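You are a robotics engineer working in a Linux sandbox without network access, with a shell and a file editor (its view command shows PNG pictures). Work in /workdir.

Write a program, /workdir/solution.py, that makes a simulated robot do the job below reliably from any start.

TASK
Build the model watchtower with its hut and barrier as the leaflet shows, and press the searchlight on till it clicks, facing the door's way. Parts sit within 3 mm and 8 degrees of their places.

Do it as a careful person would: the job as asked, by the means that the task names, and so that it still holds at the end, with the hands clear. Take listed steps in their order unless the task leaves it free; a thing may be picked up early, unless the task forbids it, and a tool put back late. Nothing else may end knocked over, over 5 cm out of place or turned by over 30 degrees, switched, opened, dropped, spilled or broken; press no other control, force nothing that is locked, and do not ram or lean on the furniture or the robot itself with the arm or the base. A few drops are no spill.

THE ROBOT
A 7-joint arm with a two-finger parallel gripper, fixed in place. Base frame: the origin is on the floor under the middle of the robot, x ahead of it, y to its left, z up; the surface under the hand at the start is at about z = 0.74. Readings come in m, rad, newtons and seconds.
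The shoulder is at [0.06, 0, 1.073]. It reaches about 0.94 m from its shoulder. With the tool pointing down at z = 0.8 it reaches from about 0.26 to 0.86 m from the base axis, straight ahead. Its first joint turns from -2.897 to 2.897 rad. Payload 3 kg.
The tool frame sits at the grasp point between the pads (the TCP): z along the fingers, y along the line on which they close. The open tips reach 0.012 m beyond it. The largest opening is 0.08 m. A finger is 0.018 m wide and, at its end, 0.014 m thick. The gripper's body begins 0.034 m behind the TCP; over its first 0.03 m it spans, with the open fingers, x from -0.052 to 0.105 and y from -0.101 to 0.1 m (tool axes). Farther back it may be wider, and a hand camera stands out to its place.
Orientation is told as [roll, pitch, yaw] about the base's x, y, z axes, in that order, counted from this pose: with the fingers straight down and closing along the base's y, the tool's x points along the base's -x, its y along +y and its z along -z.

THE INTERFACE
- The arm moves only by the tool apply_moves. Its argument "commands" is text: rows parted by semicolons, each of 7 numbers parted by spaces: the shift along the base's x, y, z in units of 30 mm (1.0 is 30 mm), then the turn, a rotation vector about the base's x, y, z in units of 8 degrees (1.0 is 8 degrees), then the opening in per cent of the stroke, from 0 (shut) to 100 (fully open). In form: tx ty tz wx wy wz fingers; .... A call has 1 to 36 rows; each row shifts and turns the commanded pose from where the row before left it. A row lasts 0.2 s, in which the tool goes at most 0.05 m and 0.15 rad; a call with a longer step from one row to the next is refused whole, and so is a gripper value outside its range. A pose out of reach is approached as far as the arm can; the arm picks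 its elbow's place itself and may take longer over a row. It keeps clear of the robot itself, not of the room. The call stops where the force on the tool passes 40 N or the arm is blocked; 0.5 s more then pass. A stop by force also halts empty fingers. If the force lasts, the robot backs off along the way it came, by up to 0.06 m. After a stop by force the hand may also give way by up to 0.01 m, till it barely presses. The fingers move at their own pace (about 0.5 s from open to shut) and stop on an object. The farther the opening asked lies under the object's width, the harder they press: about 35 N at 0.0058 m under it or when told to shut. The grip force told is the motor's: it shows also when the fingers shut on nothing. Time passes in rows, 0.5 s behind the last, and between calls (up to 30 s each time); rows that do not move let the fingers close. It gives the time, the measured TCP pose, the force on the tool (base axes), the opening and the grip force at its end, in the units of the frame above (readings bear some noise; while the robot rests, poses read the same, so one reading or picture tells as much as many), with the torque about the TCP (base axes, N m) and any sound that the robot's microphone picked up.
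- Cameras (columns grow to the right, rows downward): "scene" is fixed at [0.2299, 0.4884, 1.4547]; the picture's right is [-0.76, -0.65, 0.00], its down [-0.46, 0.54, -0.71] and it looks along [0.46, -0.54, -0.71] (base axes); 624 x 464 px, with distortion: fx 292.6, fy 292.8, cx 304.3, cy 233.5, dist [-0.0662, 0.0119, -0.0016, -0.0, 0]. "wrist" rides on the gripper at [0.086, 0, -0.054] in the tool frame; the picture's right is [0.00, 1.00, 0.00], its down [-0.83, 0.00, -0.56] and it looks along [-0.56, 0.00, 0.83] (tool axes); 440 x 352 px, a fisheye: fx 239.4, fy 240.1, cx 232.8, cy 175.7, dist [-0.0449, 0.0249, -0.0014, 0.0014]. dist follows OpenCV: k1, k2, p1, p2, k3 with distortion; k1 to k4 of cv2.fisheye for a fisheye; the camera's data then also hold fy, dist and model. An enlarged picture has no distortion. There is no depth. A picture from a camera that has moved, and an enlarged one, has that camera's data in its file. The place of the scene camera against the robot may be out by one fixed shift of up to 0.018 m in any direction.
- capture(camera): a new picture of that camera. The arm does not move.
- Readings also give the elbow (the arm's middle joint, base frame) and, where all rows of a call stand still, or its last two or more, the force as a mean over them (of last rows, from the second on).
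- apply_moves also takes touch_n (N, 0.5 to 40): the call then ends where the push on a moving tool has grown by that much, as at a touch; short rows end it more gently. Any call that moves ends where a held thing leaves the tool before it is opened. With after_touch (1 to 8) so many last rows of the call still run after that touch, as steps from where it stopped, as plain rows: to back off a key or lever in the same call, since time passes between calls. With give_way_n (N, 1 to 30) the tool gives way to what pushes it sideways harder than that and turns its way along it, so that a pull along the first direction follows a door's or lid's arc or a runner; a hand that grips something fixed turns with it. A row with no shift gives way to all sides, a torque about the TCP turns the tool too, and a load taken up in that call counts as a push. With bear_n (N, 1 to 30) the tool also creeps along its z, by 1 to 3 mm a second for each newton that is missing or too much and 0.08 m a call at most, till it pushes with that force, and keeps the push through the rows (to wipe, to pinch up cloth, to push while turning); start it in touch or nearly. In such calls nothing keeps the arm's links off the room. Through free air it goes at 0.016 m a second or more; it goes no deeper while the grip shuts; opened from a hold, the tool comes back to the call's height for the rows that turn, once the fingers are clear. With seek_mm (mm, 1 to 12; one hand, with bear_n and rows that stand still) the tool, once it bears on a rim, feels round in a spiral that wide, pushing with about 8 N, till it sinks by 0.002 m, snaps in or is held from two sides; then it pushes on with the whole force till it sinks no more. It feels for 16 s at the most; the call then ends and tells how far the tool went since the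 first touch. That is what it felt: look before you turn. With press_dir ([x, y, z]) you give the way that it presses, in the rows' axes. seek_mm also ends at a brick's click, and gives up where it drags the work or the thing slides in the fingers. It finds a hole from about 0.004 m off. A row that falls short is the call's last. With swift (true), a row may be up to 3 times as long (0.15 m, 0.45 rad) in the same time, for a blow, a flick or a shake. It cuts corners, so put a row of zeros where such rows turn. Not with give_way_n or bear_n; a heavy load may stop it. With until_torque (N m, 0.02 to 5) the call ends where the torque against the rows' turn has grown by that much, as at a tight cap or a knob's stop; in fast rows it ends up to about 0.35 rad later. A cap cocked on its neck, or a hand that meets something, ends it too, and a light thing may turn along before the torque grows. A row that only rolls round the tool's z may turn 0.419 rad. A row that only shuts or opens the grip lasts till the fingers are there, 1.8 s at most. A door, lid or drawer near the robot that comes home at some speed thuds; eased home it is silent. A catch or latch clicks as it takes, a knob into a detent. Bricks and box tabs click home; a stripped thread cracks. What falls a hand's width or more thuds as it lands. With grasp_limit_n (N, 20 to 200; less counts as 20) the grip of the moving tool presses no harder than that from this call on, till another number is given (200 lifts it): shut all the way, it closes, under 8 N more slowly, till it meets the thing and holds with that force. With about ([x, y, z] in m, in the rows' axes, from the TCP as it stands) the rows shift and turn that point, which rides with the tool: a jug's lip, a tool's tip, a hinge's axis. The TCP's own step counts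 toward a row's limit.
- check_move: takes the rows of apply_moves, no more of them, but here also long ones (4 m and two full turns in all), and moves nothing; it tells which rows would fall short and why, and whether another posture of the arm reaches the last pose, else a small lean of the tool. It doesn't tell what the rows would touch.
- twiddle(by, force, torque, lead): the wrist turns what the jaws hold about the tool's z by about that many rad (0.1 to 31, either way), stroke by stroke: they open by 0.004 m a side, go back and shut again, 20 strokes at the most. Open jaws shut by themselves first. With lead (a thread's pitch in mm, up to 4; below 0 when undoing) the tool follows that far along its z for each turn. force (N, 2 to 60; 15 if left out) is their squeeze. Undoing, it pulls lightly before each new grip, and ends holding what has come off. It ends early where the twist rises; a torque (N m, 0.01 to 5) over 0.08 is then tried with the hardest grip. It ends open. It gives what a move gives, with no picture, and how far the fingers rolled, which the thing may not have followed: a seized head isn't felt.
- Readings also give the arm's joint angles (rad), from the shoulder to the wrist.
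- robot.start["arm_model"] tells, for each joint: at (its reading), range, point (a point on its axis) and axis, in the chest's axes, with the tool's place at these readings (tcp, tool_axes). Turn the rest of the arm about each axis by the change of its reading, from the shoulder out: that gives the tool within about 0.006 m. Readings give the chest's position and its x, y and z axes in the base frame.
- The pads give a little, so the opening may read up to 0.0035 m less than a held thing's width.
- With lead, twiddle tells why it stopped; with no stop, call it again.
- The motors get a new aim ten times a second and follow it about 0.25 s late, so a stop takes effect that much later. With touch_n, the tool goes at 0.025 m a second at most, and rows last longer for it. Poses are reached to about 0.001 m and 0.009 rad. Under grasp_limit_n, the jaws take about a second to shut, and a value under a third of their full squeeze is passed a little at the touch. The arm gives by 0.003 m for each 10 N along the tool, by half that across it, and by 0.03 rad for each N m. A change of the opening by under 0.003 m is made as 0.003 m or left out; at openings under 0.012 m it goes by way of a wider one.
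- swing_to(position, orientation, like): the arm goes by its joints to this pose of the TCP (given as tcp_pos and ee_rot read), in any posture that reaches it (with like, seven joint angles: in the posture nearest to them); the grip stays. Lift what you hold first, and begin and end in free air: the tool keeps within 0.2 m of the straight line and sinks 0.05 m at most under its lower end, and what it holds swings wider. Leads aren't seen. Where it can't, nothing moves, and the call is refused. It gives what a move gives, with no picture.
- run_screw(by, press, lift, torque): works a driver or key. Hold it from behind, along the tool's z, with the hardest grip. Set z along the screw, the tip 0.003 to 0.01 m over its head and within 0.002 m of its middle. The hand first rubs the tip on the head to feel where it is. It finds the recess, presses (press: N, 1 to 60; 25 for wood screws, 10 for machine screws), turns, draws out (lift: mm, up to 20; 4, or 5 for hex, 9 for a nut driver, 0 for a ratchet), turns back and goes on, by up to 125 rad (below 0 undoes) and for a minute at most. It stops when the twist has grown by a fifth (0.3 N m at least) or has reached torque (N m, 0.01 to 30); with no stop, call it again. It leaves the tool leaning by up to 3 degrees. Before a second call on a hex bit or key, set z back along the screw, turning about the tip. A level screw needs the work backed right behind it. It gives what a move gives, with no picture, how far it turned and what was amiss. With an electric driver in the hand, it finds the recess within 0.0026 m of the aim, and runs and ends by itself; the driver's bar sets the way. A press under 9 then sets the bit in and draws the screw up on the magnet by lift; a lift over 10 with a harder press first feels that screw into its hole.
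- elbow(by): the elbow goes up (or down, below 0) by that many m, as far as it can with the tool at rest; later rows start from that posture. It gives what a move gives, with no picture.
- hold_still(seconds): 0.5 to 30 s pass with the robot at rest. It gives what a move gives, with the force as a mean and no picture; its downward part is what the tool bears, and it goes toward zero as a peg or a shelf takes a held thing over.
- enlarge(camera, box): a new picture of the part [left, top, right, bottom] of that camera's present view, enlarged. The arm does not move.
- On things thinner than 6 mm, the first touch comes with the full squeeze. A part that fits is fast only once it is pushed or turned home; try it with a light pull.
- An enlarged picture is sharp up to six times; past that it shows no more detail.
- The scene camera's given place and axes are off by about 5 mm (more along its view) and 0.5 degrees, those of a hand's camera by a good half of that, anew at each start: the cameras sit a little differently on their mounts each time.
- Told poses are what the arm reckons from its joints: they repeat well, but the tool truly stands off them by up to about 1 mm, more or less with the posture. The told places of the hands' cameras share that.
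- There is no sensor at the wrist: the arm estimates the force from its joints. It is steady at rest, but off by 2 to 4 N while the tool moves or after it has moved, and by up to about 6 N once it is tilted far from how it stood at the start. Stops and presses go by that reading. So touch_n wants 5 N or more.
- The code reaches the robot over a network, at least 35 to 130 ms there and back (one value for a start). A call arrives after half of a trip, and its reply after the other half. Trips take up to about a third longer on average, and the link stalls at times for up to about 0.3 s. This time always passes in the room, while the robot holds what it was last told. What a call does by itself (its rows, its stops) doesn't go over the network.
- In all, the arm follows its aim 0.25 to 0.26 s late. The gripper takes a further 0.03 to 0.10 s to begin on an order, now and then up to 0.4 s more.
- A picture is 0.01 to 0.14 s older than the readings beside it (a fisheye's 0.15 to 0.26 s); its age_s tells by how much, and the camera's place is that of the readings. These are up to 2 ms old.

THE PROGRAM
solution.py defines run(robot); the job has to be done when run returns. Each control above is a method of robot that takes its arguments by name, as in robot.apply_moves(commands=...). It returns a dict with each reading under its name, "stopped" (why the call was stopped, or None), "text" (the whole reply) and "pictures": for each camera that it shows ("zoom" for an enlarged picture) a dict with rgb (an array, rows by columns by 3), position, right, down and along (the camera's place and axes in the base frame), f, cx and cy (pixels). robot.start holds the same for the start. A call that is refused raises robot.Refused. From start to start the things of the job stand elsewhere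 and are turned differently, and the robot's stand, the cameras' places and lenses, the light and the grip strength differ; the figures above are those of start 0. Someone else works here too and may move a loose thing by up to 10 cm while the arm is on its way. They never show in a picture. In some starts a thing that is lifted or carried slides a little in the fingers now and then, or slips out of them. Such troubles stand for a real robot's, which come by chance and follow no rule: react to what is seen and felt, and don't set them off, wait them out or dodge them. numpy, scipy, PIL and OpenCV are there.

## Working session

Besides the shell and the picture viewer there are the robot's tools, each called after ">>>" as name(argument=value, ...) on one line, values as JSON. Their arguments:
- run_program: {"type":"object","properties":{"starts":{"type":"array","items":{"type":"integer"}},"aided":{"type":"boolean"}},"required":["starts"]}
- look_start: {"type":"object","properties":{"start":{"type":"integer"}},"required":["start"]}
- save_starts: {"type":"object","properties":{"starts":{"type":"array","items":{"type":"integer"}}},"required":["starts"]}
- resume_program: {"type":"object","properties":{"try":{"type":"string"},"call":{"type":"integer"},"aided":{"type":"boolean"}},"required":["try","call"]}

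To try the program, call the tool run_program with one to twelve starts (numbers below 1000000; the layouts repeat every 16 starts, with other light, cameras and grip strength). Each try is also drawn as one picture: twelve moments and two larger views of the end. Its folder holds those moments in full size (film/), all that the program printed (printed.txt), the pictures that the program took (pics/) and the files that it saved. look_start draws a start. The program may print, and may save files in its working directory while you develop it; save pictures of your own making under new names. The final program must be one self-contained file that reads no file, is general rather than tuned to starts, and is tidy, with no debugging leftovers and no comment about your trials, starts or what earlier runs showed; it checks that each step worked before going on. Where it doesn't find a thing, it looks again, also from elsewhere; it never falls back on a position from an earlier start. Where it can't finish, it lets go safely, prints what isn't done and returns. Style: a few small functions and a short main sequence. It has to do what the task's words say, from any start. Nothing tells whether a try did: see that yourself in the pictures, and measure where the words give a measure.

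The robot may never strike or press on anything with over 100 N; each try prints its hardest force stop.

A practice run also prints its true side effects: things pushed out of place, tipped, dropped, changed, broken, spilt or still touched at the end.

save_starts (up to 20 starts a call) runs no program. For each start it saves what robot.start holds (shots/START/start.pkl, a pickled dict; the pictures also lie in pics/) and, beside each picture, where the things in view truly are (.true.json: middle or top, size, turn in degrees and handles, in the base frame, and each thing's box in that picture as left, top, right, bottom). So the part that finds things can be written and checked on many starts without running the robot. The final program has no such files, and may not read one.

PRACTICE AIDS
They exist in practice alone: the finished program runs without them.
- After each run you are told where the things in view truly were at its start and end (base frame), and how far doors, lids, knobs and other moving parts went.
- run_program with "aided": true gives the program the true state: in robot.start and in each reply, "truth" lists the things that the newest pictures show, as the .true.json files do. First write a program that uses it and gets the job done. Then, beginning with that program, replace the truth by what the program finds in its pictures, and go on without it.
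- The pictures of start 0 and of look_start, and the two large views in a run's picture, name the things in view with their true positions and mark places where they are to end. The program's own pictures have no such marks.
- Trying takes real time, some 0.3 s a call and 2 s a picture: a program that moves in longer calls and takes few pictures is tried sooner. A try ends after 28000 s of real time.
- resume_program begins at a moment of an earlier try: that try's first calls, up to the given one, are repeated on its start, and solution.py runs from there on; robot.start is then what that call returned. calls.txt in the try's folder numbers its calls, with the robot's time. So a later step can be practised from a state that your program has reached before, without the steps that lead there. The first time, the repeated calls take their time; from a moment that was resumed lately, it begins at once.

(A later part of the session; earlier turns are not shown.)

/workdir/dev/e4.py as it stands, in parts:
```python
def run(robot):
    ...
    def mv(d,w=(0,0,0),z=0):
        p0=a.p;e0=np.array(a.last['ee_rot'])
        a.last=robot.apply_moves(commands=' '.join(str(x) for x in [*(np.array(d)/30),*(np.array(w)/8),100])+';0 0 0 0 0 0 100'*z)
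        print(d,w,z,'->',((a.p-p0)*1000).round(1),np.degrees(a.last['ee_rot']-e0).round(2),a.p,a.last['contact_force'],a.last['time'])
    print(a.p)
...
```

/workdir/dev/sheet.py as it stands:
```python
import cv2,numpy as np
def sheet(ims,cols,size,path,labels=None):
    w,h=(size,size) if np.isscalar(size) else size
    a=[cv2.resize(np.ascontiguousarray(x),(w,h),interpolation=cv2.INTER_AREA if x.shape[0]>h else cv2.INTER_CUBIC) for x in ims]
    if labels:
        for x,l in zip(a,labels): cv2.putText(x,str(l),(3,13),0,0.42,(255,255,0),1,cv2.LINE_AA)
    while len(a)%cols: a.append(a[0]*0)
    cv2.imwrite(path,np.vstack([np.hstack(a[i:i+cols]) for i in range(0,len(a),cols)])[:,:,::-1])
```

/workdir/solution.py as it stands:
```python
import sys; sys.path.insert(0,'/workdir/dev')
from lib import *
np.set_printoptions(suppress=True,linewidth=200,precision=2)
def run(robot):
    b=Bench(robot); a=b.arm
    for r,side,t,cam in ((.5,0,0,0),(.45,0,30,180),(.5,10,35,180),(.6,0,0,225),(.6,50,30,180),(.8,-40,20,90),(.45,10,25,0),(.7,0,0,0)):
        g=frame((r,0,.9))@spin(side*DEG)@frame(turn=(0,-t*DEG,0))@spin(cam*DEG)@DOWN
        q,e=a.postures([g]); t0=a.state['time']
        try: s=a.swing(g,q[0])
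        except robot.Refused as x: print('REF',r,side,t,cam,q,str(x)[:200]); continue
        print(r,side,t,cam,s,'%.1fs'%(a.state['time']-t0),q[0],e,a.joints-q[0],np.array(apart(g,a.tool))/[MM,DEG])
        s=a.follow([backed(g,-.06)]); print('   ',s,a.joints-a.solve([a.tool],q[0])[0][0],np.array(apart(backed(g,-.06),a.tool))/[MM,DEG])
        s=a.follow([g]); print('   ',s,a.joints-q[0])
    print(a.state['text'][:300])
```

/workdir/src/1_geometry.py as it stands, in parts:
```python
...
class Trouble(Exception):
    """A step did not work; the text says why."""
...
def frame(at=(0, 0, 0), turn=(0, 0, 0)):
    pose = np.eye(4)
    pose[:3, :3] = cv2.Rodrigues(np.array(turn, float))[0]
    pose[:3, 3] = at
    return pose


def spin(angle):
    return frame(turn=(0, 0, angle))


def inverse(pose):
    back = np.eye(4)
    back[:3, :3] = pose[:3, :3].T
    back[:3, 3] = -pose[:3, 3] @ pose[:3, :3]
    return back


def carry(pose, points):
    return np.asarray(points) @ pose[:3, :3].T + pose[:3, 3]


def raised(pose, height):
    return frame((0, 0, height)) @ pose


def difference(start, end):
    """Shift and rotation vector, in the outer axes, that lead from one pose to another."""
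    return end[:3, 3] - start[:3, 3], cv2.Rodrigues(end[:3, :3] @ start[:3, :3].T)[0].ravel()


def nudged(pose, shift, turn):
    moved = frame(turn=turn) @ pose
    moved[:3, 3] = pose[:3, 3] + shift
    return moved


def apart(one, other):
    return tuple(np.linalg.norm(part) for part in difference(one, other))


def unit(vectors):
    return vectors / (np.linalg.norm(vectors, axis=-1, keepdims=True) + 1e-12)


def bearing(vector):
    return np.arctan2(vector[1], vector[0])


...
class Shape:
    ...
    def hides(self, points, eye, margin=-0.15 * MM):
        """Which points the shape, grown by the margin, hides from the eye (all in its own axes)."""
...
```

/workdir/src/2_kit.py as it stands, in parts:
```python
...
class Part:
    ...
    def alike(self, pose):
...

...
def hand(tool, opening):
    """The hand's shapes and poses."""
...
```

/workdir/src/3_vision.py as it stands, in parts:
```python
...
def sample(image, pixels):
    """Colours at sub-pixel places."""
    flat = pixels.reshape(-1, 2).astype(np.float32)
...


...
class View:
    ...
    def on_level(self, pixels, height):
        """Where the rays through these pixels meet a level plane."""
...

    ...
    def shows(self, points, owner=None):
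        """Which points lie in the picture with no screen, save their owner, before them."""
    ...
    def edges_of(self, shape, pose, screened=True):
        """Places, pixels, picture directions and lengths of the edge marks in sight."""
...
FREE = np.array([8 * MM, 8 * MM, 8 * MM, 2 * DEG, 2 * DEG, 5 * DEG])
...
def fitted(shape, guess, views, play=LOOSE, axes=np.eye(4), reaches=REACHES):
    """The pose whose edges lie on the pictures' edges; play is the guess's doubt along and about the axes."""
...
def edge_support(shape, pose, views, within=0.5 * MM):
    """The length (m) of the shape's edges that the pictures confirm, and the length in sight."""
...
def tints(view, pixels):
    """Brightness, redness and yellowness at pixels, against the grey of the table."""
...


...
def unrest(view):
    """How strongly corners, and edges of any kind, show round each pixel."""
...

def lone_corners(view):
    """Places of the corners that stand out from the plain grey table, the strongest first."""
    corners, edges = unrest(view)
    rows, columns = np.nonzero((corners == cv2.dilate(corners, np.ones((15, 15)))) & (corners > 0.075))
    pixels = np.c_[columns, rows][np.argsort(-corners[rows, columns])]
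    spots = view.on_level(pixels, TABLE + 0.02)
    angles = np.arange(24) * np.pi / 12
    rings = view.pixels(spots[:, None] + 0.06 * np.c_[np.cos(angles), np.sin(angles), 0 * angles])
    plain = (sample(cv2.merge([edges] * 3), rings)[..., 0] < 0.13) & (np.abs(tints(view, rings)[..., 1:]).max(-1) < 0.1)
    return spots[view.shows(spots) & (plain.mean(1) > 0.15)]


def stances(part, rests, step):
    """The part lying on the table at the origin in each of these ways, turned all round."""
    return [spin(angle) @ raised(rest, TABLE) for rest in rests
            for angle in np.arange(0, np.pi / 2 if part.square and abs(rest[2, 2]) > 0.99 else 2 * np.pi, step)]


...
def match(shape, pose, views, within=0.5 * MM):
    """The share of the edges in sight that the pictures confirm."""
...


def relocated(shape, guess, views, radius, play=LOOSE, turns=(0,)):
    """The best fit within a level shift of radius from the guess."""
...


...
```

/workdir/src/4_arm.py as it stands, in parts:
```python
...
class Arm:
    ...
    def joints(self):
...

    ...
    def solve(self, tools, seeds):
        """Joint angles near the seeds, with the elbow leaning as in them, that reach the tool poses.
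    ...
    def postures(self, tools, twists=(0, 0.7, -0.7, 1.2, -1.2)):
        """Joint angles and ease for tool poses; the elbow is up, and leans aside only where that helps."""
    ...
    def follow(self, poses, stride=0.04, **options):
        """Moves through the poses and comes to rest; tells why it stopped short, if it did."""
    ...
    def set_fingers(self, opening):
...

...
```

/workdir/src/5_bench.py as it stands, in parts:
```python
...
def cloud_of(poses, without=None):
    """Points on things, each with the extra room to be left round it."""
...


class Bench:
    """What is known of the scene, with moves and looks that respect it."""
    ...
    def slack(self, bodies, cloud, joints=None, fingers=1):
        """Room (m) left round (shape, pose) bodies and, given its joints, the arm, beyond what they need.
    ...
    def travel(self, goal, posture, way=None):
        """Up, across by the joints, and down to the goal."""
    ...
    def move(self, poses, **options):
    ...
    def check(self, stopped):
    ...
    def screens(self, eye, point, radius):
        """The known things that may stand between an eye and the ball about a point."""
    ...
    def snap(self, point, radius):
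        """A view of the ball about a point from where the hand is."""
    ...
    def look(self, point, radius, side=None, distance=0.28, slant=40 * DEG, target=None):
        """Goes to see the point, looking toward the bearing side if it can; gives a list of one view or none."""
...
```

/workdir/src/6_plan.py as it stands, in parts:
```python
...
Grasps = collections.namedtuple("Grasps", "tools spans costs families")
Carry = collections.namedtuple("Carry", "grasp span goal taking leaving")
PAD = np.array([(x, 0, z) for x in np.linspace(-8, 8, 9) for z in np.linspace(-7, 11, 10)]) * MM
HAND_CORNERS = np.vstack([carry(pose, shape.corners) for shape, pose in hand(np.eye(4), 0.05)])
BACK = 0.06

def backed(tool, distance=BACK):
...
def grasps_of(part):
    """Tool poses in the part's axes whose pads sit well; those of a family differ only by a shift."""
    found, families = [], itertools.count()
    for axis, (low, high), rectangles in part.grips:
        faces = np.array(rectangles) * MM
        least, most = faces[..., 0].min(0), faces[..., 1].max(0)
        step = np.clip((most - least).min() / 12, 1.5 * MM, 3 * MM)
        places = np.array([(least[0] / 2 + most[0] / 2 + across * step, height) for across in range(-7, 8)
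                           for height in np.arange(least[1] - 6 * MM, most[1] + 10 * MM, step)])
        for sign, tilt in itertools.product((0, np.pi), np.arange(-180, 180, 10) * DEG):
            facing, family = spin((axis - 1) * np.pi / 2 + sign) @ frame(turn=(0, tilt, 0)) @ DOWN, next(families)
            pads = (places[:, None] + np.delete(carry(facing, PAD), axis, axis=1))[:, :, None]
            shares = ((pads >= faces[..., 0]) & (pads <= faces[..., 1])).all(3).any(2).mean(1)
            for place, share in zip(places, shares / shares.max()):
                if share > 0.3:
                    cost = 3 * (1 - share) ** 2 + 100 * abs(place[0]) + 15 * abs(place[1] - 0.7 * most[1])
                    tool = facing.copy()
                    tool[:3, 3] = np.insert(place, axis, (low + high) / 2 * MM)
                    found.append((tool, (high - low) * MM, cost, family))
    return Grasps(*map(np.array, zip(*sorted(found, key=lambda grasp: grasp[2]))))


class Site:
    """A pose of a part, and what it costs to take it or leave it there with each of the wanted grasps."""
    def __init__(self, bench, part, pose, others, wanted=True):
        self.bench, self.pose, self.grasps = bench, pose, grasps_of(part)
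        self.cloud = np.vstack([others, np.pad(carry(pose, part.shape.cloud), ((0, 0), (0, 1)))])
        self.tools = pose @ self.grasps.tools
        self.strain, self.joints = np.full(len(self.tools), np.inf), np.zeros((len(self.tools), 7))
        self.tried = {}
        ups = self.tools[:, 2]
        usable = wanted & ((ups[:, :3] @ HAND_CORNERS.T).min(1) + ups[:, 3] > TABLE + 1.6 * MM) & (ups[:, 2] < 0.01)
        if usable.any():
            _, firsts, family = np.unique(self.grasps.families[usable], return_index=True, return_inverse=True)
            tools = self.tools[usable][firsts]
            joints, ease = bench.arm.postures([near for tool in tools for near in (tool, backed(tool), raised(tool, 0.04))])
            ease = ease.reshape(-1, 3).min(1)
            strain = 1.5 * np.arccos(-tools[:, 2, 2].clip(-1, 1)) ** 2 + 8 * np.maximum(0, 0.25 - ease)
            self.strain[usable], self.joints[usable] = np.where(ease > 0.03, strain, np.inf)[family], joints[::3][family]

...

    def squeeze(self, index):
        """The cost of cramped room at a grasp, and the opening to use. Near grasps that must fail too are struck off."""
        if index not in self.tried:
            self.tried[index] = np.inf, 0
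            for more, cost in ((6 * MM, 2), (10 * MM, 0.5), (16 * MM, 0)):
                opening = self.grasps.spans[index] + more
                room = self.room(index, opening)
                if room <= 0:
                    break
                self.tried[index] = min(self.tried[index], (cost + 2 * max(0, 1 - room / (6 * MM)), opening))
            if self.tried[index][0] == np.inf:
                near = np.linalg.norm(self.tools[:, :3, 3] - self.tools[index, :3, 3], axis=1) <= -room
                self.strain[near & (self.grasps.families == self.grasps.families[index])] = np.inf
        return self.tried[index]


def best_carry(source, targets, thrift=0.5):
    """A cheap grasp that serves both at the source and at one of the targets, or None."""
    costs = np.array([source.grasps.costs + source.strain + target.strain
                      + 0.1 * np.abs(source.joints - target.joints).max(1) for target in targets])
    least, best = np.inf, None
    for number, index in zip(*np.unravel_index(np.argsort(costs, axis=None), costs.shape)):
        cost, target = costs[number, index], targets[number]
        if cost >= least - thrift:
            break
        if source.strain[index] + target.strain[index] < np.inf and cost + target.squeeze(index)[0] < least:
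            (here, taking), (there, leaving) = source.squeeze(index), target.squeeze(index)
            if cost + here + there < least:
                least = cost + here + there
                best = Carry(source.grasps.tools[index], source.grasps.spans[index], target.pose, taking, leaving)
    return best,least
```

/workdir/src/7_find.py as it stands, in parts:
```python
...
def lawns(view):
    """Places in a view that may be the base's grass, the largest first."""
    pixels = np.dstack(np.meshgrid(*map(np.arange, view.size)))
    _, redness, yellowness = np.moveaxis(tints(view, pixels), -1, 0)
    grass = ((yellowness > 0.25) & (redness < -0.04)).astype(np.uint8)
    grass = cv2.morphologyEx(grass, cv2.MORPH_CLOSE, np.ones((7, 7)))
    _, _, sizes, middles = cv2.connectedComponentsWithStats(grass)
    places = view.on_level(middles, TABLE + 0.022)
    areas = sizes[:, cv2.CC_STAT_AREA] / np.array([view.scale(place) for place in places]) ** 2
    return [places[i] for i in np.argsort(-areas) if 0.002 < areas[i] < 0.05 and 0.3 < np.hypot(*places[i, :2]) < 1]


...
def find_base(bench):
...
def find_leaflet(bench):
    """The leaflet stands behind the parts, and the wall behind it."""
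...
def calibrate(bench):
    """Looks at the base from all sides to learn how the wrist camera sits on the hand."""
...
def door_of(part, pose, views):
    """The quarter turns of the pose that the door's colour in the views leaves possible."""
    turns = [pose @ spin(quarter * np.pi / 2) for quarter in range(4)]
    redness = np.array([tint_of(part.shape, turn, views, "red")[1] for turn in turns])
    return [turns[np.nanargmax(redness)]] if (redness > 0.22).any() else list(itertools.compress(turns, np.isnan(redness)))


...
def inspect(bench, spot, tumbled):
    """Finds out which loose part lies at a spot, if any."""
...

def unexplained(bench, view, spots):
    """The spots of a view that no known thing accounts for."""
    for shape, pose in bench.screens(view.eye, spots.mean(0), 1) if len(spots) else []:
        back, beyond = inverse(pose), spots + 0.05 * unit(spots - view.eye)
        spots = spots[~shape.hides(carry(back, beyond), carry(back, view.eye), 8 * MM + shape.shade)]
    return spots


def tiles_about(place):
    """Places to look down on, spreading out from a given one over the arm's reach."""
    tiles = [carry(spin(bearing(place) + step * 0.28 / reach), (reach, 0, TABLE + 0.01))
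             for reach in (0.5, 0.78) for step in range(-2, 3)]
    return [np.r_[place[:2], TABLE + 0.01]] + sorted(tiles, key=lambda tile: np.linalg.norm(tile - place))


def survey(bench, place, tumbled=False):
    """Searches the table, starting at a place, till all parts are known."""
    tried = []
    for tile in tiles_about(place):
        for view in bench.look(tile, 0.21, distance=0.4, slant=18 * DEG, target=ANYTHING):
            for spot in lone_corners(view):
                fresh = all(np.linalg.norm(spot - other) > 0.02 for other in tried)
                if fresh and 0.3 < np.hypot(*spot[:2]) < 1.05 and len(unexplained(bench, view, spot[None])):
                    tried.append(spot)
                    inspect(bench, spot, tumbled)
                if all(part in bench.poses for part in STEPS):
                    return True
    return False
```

```bash
cd /workdir && python - <<'E'
s=open('/workdir/src/3_vision.py').read()
a=s.index('def lone_corners'); b=s.index('def stances')
s=s[:a]+'''def plain_share(view, edges, places, radius):
    """For each place, the share of a ring about it that shows bare grey table, and the share that is in sight."""
    angles = np.arange(24) * np.pi / 12
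    rings = places[:, None] + radius * np.c_[np.cos(angles), np.sin(angles), 0 * angles]
    pixels, shown = view.pixels(rings), view.shows(rings.reshape(-1, 3)).reshape(-1, len(angles))
    plain = (sample(cv2.merge([edges] * 3), pixels)[..., 0] < 0.13) & (np.abs(tints(view, pixels)[..., 1:]).max(-1) < 0.1)
    return (plain & shown).mean(1), shown.mean(1)


def lone_corners(view):
    """Places of corners, the strongest first: those amid bare table, and those only beside some."""
    corners, edges = unrest(view)
    rows, columns = np.nonzero((corners == cv2.dilate(corners, np.ones((15, 15)))) & (corners > 0.075))
    spots = view.on_level(np.c_[columns, rows][np.argsort(-corners[rows, columns])], TABLE + 0.02)
    spots = spots[view.shows(spots) & (np.abs(np.hypot(*spots[:, :2].T) - 0.67) < 0.38)]
    if not len(spots):
        return [], []
    plain, shown = plain_share(view, edges, spots, 0.06)
    return spots[plain > 0.52 * shown], spots[(plain <= 0.52 * shown) & (plain > 0.1 * shown)]


'''+s[b:]
open('/workdir/src/3_vision.py','w').write(s)
s=open('/workdir/src/7_find.py').read()
s=s.replace("(yellowness > 0.25) & (redness < -0.04)","(yellowness > 0.25) & (redness < 0.02)").replace("redness > 0.22","redness > 0.3")
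a=s.index('def unexplained'); b=s.index('def tiles_about')
s=s[:a]+'''def explained(bench, eye, spot):
    """Whether a known thing lies on the ray from the eye through a spot."""
    beyond = spot + 0.05 * unit(spot - eye)
    return any(shape.hides(carry(inverse(pose), [beyond]), carry(inverse(pose), eye), 8 * MM + shape.shade)[0]
               for shape, pose in bench.screens(eye, spot, 0.03))


'''+s[b:]
a=s.index('def survey')
s=s[:a]+'''def spots_about(bench, place):
    """Eyes and the spots they see where a part may lie, tile by tile; the doubtful ones come last."""
    later = []
    for tile in tiles_about(place):
        for view in bench.look(tile, 0.21, distance=0.4, slant=18 * DEG, target=ANYTHING):
            likely, doubtful = lone_corners(view)
            later += [(view.eye, spot) for spot in doubtful]
            yield from ((view.eye, spot) for spot in likely)
    yield from sorted(later, key=lambda seen: np.linalg.norm(seen[1] - place))


def survey(bench, place, tumbled=False):
    """Searches the table, starting at a place, till all parts are known; tells if they are."""
    tried = []
    for eye, spot in spots_about(bench, place):
        if all(np.linalg.norm(spot - other) > 0.02 for other in tried) and not explained(bench, eye, spot):
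            tried.append(spot)
            inspect(bench, spot, tumbled)
            if all(part in bench.poses for part in STEPS):
                return True
    return False
'''
open('/workdir/src/7_find.py','w').write(s)

s=open('/workdir/src/6_plan.py').read()
s=s.replace('"grasp span goal taking leaving"','"grasp span goal taking leaving postures"')
s=s.replace("1.5 * MM, 3 * MM)","1.5 * MM, 4 * MM)")
s=s.replace('''                if share > 0.3:
                    cost = 3 * (1 - share) ** 2 + 100 * abs(place[0]) + 15 * abs(place[1] - 0.7 * most[1])
''','''                cost = 3 * (1 - share) ** 2 + 100 * abs(place[0]) + 15 * abs(place[1] - 0.7 * most[1])
                if share > 0.3 and cost < 3:
''')
a=s.index('            joints, ease = bench.arm.postures'); b=s.index('    def squeeze')
s=s[:a]+'''            joints, ease = bench.arm.postures(tools)
            for near in (backed(tools), raised(tools, LIFT)):
                ease = np.minimum(ease, bench.arm.solve(near, joints)[1] + 0.1)
            strain = 1.5 * np.arccos(-tools[:, 2, 2].clip(-1, 1)) ** 2 + 8 * np.maximum(0, 0.25 - ease) + 0.5 * np.abs(joints[:, 2])
            self.strain[usable], self.joints[usable] = np.where(ease > 0.02, strain, np.inf)[family], joints[family]

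    def room(self, index, opening):
        """The least room at a grasp and on the ways to it and from it."""
        tool = self.tools[index]
        room = self.bench.slack(hand(tool, opening), self.cloud, self.joints[index], fingers=4)
        for near in (backed(tool, BACK / 3), backed(tool, BACK * 2 / 3), backed(tool), raised(tool, LIFT / 2)):
            if room > 0:
                room = min(room, self.bench.slack(hand(near, opening), self.cloud, fingers=4))
        return room

'''+s[b:]
s=s.replace("BACK = 0.06","BACK, LIFT = 0.06, 0.04")
s=s.replace("(cost + 2 * max(0, 1 - room / (6 * MM)), opening)","(cost + 3 * max(0, 1 - room / (10 * MM)), opening)")
s=s.replace('''                best = Carry(source.grasps.tools[index], source.grasps.spans[index], target.pose, taking, leaving)
    return best,least
''','''                best = Carry(source.grasps.tools[index], source.grasps.spans[index], target.pose, taking, leaving,
                             (source.joints[index], target.joints[index]))
    return best


def usable(site):
    return best_carry(site, [site], np.inf) is not None


def poses_at_step(bench, part):
    """Where things will be when it is this part's turn."""
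    poses = dict(bench.poses)
    for earlier in STEPS[:STEPS.index(part)]:
        if earlier not in bench.built:
            poses[earlier] = poses[earlier.under] @ earlier.seat
    return poses


def free_places(bench, part):
    """Bare places on the table, handy for the arm, as fresh views show them."""
    side = bearing(bench.middle(BASE))
    things = cloud_of({other: pose for other, pose in bench.poses.items() if other not in (part, WALL, SCENE_CAMERA)})
    rim = ConvexHull(bench.tabletop).equations
    grid = np.array([(x, y, 0) for x in np.arange(-0.2, 0.21, 0.02) for y in np.arange(-0.2, 0.21, 0.02)])
    tiles = [carry(spin(side + turn), (0.56, 0, TABLE)) for turn in (0, -0.45, 0.45)]
    for tile in sorted(tiles, key=lambda tile: np.linalg.norm(tile - np.mean(bench.tabletop, axis=0) @ np.eye(2, 3))):
        for view in bench.look(tile, 0.21, distance=0.4, slant=18 * DEG, target=ANYTHING):
            edges, places = unrest(view)[1], tile + grid
            bare = np.all([plain_share(view, edges, places, radius)[0] > 0.95 for radius in (0.01, 0.03, 0.05)], axis=0)
            places = places[bare & ((places[:, :2] @ rim[:, :2].T + rim[:, 2]).max(1) < 0.06)]
            rooms = cdist(places[:, :2], things[::5, :2]).min(1, initial=1)
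            merits = np.minimum(rooms, 0.14) - 0.6 * np.abs(np.hypot(*places[:, :2].T) - 0.58)
            for _ in range(3):
                if len(places) and merits.max() > -1:
                    place = places[merits.argmax()]
                    merits[np.linalg.norm(places - place, axis=1) < 0.08] = -1
                    yield place


def stopover(bench, part, source, seats, later):
    """A carry to a free place from which the part can go to its seat, or at least lies more nearly upright."""
    now, upright = cloud_of(bench.poses, part), source.pose[2, 2]
    takeable, seatable = source.strain < np.inf, np.any([seat.strain < np.inf for seat in seats], axis=0)
    rests = sorted((same for rest in part.rests for same in part.alike(rest)[:4 if rest[2, 2] < 0.99 else 1]),
                   key=lambda rest: -rest[2, 2])
    places = []
    for place in free_places(bench, part):
        places.append(place)
        for rest, turn in itertools.product(rests, np.arange(0, 360, 30) * DEG):
            pose = frame(place) @ spin(bearing(place) + turn) @ rest
            if rest[2, 2] > upright - 0.2 and best_carry(Site(bench, part, pose, later, seatable), seats, np.inf):
                plan = best_carry(source, [Site(bench, part, pose, now, takeable)])
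                if plan:
                    return plan
    for rest, place in itertools.product(rests, places):
        if rest[2, 2] > upright - 0.2:
            turned = [frame(place) @ spin(turn) @ rest for turn in np.arange(0, 360, 60) * DEG]
            plan = best_carry(source, [Site(bench, part, pose, now, takeable) for pose in turned])
            if plan:
                return plan
    return None


def next_carry(bench, part):
    """The next carry of a part: to its seat if it is its turn and one grasp serves, else to a stopover."""
    poses = poses_at_step(bench, part)
    later, source = cloud_of(poses, part), Site(bench, part, bench.poses[part], cloud_of(bench.poses, part))
    seats = [Site(bench, part, pose, later) for pose in part.alike(poses[part.under] @ part.seat)]
    direct = all(earlier in bench.built for earlier in STEPS[:STEPS.index(part)]) and best_carry(source, seats)
    return direct or (stopover(bench, part, source, seats, later) if usable(source) else None)


def shut_in(bench, part):
    """Whether the model, once built up to this part's step, would keep the arm from the part."""
    return not usable(Site(bench, part, bench.poses[part], cloud_of(poses_at_step(bench, part), part)))
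''')
s=s.replace("        if cost >= least - thrift:\n","        if cost == np.inf or best and cost >= least - thrift:\n")
open('/workdir/src/6_plan.py','w').write(s)
E
cat > src/8_build.py <<'E'


# ---------------------------------------------------------------- taking and putting

IN_HAND = np.array([5 * MM, 1.5 * MM, 5 * MM, 1 * DEG, 8 * DEG, 1 * DEG])
STANDING = np.array([4 * MM, 4 * MM, 1.5 * MM, 0.3 * DEG, 0.3 * DEG, 4 * DEG])


def note(*words):
    pass


def approach(bench, tool, posture):
    """Travels to stand back from a tool pose, in the posture meant for it."""
    bench.travel(backed(tool), bench.arm.solve([backed(tool)], posture)[0][0])


def shift_to(bench, *tools, **options):
    """Moves by what separates the measured tool pose from these; tells why it stopped short, if it did."""
    arm = bench.arm
    return arm.follow([nudged(arm.aim, *difference(arm.tool, tool)) for tool in tools], **options)


def take(bench, part, plan):
    """Looks at the part from close by, grips and lifts it; tells if it lay as the plan supposed."""
    arm, pose = bench.arm, bench.poses[part]
    arm.set_fingers(STROKE)
    approach(bench, pose @ plan.grasp, plan.postures[0])
    views = [bench.snap(bench.middle(part), part.shape.radius + 0.015)]
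    seen = relocated(part.shape, pose, views, 6 * MM, STANDING if pose[2, 2] > 0.999 else STANDING * [1, 1, 1, 8, 8, 1])
    note("take", part, pose, seen, views)
    if match(part.shape, seen, views) < 0.45:
        del bench.poses[part]
        raise Trouble(f"the {part.name} is not where it was")
    gap, turn = apart(seen, pose)
    bench.poses[part] = seen = raised(seen, pose[2, 3] - seen[2, 3])
    if gap > 4 * MM or turn > 5 * DEG:
        return False
    tool = seen @ plan.grasp
    arm.set_fingers(plan.taking)
    bench.check(shift_to(bench, backed(tool, 0.03)))
    bench.check(shift_to(bench, tool, stride=4 * MM, touch_n=10))
    arm.set_fingers(plan.span - 0.01)
    note("grip", part, arm.width - plan.span, arm.state)
    if abs(arm.width - plan.span + 1.5 * MM) > 3 * MM:
        raise Trouble(f"the fingers did not close on the {part.name}")
    bench.held, bench.grasp, bench.span = part, inverse(bench.poses.pop(part)) @ arm.tool, plan.span
    bench.move([raised(arm.aim, LIFT)], stride=0.02)
    return True


def measure(bench, part, goal, support):
    """Learns from one picture how the part sits in the fingers, and where its goal on the support truly is."""
    arm = bench.arm
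    held = arm.tool @ inverse(bench.grasp)
    middle, below = carry(held, part.shape.middle), carry(goal, (0, 0, -0.01))
    views = [bench.snap((middle + below) / 2, max(part.shape.radius, 0.04) + np.linalg.norm(middle - below) / 2)]
    seen = fitted(part.shape, held, views, IN_HAND, arm.tool)
    note("held", part, held, seen, views)
    if match(part.shape, seen, views) < 0.45:
        raise Trouble(f"the {part.name} has slid in the fingers")
    bench.grasp = inverse(seen) @ arm.tool
    views[0].screens = [(shape, seen if shape is part.shape else pose) for shape, pose in views[0].screens]
    if support:
        expected = goal @ inverse(inverse(bench.poses[support]) @ bench.goal)
        found = fitted(support.shape, expected, views, STANDING)
        note("support", support, expected, found, views)
        if edge_support(support.shape, found, views)[0] > 0.1:
            moved = found @ inverse(expected) @ goal
            goal = frame(moved[:3, 3]) @ spin(bearing(moved[:, 0]))
    return goal


def put(bench, part, plan, support):
    """Lowers the held part onto the support, or onto the table if there is none, and lets go."""
    arm, goal = bench.arm, plan.goal
    bench.goal = goal
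    hover = (part.peg_height if support else 0) + 3 * MM
    approach(bench, raised(goal, hover) @ bench.grasp, plan.postures[1])
    goal = measure(bench, part, goal, support)
    above = raised(goal, hover + 8 * MM) @ bench.grasp
    bench.check(shift_to(bench, backed(above, 0.02), above, raised(above, -8 * MM), stride=0.01, touch_n=12))
    goal = measure(bench, part, goal, support)
    tool = goal @ bench.grasp
    note("aim", part, difference(arm.tool, raised(tool, hover)))
    stopped = shift_to(bench, raised(tool, hover - 2 * MM), raised(tool, -2 * MM), stride=1.5 * MM, touch_n=30 if part is LAMP and support else 10)
    note("down", part, stopped, difference(tool, arm.tool), arm.state)
    if arm.tool[2, 3] - tool[2, 3] > 2.5 * MM:
        bench.move([raised(arm.aim, hover)])
        raise Trouble(f"the {part.name} does not go down")
    arm.set_fingers(plan.leaving)
    bench.held, bench.poses[part] = None, plan.goal
    bench.move([backed(arm.aim)], stride=0.015)
    arm.set_fingers(STROKE)
    views = [bench.snap(bench.middle(part), part.shape.radius + 0.025)]
    seen = fitted(part.shape, goal, views, FREE)
    note("after", part, goal, seen, views)
    if support:
        bench.built.append(part)


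def carry_on(bench, part):
    """Carries a part once, to its seat or to a stopover; tells if there was a way to."""
    plan = next_carry(bench, part)
    note("plan", part, plan)
    if plan and take(bench, part, plan):
        put(bench, part, plan, part.under if plan.goal[2, 3] > TABLE + 0.02 and plan.goal[2, 2] > 0.99 else None)
    return plan is not None


def build(bench, part):
    for later in STEPS[STEPS.index(part) + 1:]:
        if shut_in(bench, later):
            carry_on(bench, later)
    for _ in range(5):
        if not carry_on(bench, part):
            raise Trouble(f"no grasp reaches the {part.name}")
        if part in bench.built:
            return


def run(robot):
    bench = Bench(robot)
    find_base(bench)
    find_leaflet(bench)
    calibrate(bench)
    survey(bench, bench.middle(BASE))
    bench.tabletop = np.array([bench.middle(part)[:2] for part in STEPS + [BASE]])
    note("survey", bench)
    for part in STEPS:
        build(bench, part)
E
cat > dev/debug.py <<'E'
# appended after the sources for practice runs: logs to printed.txt and saves overlays
import sys as _sys, time as _time, pickle as _pickle, traceback as _tb
_sys.path.insert(0,'/workdir/dev')
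from sheet import sheet as _sheet
np.set_printoptions(suppress=True,linewidth=200,precision=1)
_IMS=[];_LAB=[];_B=[];_T={};_N=[0]
def _draw(v,sh,pose):
    im=v.rgb.astype(np.uint8).copy(); _,px,al,ln=v.edges_of(sh,pose)
    for p,a,l in zip(px,al,ln):
        if np.abs(p).max()<5000 and l<500: cv2.line(im,tuple(((p-a*l*.2)*16).astype(int)),tuple(((p+a*l*.2)*16).astype(int)),(0,255,255),1,cv2.LINE_AA,4)
    return im
def _d(a,b):
    s,t=difference(a,b); return '%s %s'%(s/MM,t/DEG)
def note(tag,*w):
    b=_B[0]; pre='%d %.0fs %s'%(_N[0],b.arm.state['time'],tag)
    if tag in('take','held','support','after'):
        p,a,s,V=w; c,t=edge_support(p.shape,s,V)
        print(pre,p.name,_d(a,s),'m%.2f/%.2f'%(c/(t+.01),t)); _IMS.append(_draw(V[-1],p.shape,s)); _LAB.append('%d %s %s'%(_N[0],tag,p.name))
    elif tag=='plan':
        p,c=w
        print(pre,p.name,c and 'grasp %s z%s x%s span%.0f open%.0f/%.0f goal%s j3 %.1f/%.1f'%(c.grasp[:3,3]/MM,c.grasp[:3,2],c.grasp[:3,0],c.span/MM,c.taking/MM,c.leaving/MM,c.goal[:3,3]/MM,c.postures[0][2],c.postures[1][2]))
    elif tag=='grip': print(pre,'%.1f'%(w[1]/MM),w[2]['gripper_force'],w[2]['contact_force'])
    elif tag=='aim': print(pre,w[1][0]/MM,w[1][1]/DEG)
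    elif tag=='down': print(pre,str(w[1])[:60],w[2][0]/MM,w[2][1]/DEG,w[3]['contact_force'],[l for l in w[3]['text'].split('\n') if 'sound' in l or 'click' in l])
    elif tag=='survey':
        print(pre,'mount',_d(np.eye(4),b.mount),'missing',[p.name for p in STEPS if p not in b.poses])
        _pickle.dump(dict(poses={p.name:q for p,q in b.poses.items()},mount=b.mount,start=b.arm.robot.start),open('survey.pkl','wb'))
    else: print(pre,*w)
class _Robot:
    def __init__(s,r): s.r=r; s.start=r.start; s.Refused=r.Refused
    def __getattr__(s,n):
        f=getattr(s.r,n)
        def g(**k):
            out=f(**k); _N[0]+=1
            snd=[l for l in out['text'].split('\n') if 'sound' in l or 'heard' in l]
            if snd or out.get('stopped'): print('  #%d'%_N[0],n,str(out.get('stopped'))[:150],snd)
            return out
        return g
_run=run; _init=Bench.__init__
def _new(self,robot): _init(self,robot); _B[:]=[self]
Bench.__init__=_new
def run(robot):
    t=_time.process_time()
    try: _run(_Robot(robot))
    except Exception: print(_tb.format_exc()[-700:])
    finally:
        print('cpu %.0f'%(_time.process_time()-t),'built',len(_B[0].built)-1)
        _pickle.dump((_IMS,_LAB),open('ims.pkl','wb'))
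E
cat > dev/mk.sh <<'E'
#!/bin/bash
cd /workdir; cat src/*.py > solution.py; [ "$1" = final ] || cat dev/debug.py >> solution.py
python -c "import ast;ast.parse(open('solution.py').read())"
E
chmod +x dev/mk.sh; dev/mk.sh
```

```text
(no output)
```

>>> run_program(starts=[21], aided=true)

```text
start 21: the program ran to its end; ended at 357 s after 214 calls; force stops 0; side effects: tower steps is still touched; picture: runs/011_start21/film.png
truly, at the start (base frame, m): tower base middle [0.598, 0.182, 0.755], turned -24.0 degrees; door storey middle [0.661, -0.003, 0.77], turned 12.0 degrees; slit storey middle [0.423, 0.261, 0.763], turned -128.0 degrees; window storey middle [0.618, -0.113, 0.766], turned -104.0 degrees; tower ledge middle [0.598, 0.387, 0.751], turned -57.0 degrees; lookout cabin middle [0.563, 0.498, 0.762], turned 91.0 degrees; railed roof middle [0.524, -0.099, 0.752], turned 80.0 degrees; door stair middle [0.572, 0.313, 0.749], turned -117.0 degrees; sentry hut middle [0.801, 0.426, 0.764], turned 103.0 degrees; pointed roof middle [0.57, -0.013, 0.751], turned 52.0 degrees; striped barrier middle [0.759, 0.137, 0.752], turned -96.0 degrees; searchlight middle [0.665, 0.06, 0.75], turned -73.0 degrees
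truly, at the end (base frame, m): tower base middle [0.598, 0.182, 0.755], turned -24.0 degrees; door storey middle [0.574, 0.215, 0.792], turned -23.0 degrees; slit storey middle [0.574, 0.215, 0.837], turned -113.0 degrees; tower ledge middle [0.598, 0.387, 0.751], turned -57.0 degrees; lookout cabin middle [0.563, 0.498, 0.762], turned 91.0 degrees; railed roof middle [0.524, -0.099, 0.752], turned 80.0 degrees; door stair middle [0.56, 0.183, 0.778], turned -23.0 degrees; sentry hut middle [0.653, 0.189, 0.786], turned -23.0 degrees; pointed roof middle [0.654, 0.189, 0.815], turned -24.0 degrees; striped barrier middle [0.759, 0.137, 0.752], turned -96.0 degrees; searchlight middle [0.665, 0.06, 0.75], turned -73.0 degrees; leaflet middle [0.926, 0.13, 0.873], turned -89.0 degrees
8 goal[653.7 189.6 804. ] j3 0.7/0.0
162 279s take pointed roof [ 1.  -1.5  0.9] [0.  0.1 0.2] m0.85/0.31
166 284s grip -0.8 35.9 [0.2, 0.8, 2.2]
171 291s held pointed roof [ 0.5 -0.1  0.4] [-0.1  0.1  0.1] m0.76/0.23
171 291s support sentry hut [-1.2 -0.4  0.1] [ 0.1 -0.  -0.2] m0.70/0.42
173 295s held pointed roof [ 0.3 -0.1  0.3] [ 0.4 -0.1  0. ] m0.79/0.23
173 295s support sentry hut [0.6 0.2 0.4] [-0.   0.   0.6] m0.58/0.21
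173 295s aim [0.5 0.8 0.8] [-0.4  0.1  0.8]
174 297s down None [ 0.2 -0.2  1.7] [-0.2  0.1  0. ] [-3.4, -0.9, 8.5] []
178 302s after pointed roof [ 0.5 -0.8  1.8] [ 0.6 -0.2 -0.3] m0.78/0.31
178 302s plan slit storey grasp [ 0.   0.  28.8] z[-0.2  0.  -1. ] x[-1.   0.   0.2] span44 open60/60 goal[574.4 215.3 814. ] j3 0.0/0.0
182 307s take slit storey [ 0.  -0.8  0.5] [ 0.1 -0.  -0.1] m0.85/0.56
186 313s grip 0.0 39.2 [0.1, 0.3, 0.3]
190 318s held slit storey [-1.2  0.4  1. ] [-0.5 -0.   0.3] m0.87/0.50
190 318s support door storey [-0.6  0.3  0.1] [ 0.2 -0.1  0.1] m0.78/0.58
192 322s held slit storey [-0.3 -0.2  0.1] [0.1 0.  0.1] m0.91/0.50
192 322s support door storey [ 0.1 -0.1  0.7] [0.  0.  0.1] m0.92/0.22
192 322s aim [-0.   1.1  0.1] [-0.3 -0.  -0. ]
193 325s down None [0.2 0.  0.4] [ 0.  -0.1  0. ] [-1.5, 1.0, 5.5] []
197 329s after slit storey [ 0.5  0.2 -0. ] [ 0.4 -0.1  0.1] m0.84/0.56
197 329s plan door stair grasp [ 0.  -5.5 19.5] z[-0.   0.3 -0.9] x[-0.   0.9  0.3] span24 open40/40 goal[562.1 187.  762. ] j3 0.0/-0.7
201 336s take door stair [ 0.8 -1.   0.3] [ 0.  0. -0.] m0.92/0.17
205 341s grip -0.5 37.4 [-1.6, 0.8, 0.7]
212 353s held door stair [0.1 1.5 1.4] [ 0.4 -0.2 -0. ] m0.88/0.14
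212 353s support tower base [0.1 1.4 0.7] [-0.  -0.2  0.1] m0.90/1.54
214 357s held door stair [0. 0. 0.] [0. 0. 0.] m0.00/0.00
tion.py", line 1296, in run
    build(bench, part)
    ~~~~~^^^^^^^^^^^^^
  File "solution.py", line 1281, in build
    if not carry_on(bench, part):
           ~~~~~~~~^^^^^^^^^^^^^
  File "solution.py", line 1272, in carry_on
    put(bench, part, plan, part.under if plan.goal[2, 3] > TABLE + 0.02 and plan.goal[2, 2] > 0.99 else None)
    ~~~^^^^^^^^^^^^^^^^^^^^^^^^^^^^^^^^^^^^^^^^^^^^^^^^^^^^^^^^^^^^^^^^^^^^^^^^^^^^^^^^^^^^^^^^^^^^^^^^^^^^^^
  File "solution.py", line 1248, in put
    goal = measure(bench, part, goal, support)
  File "solution.py", line 1226, in measure
    raise Trouble(f"the {part.name} has slid in the fingers")
<run_path>.Trouble: the door stair has slid in the fingers

cpu 58 built 4
```

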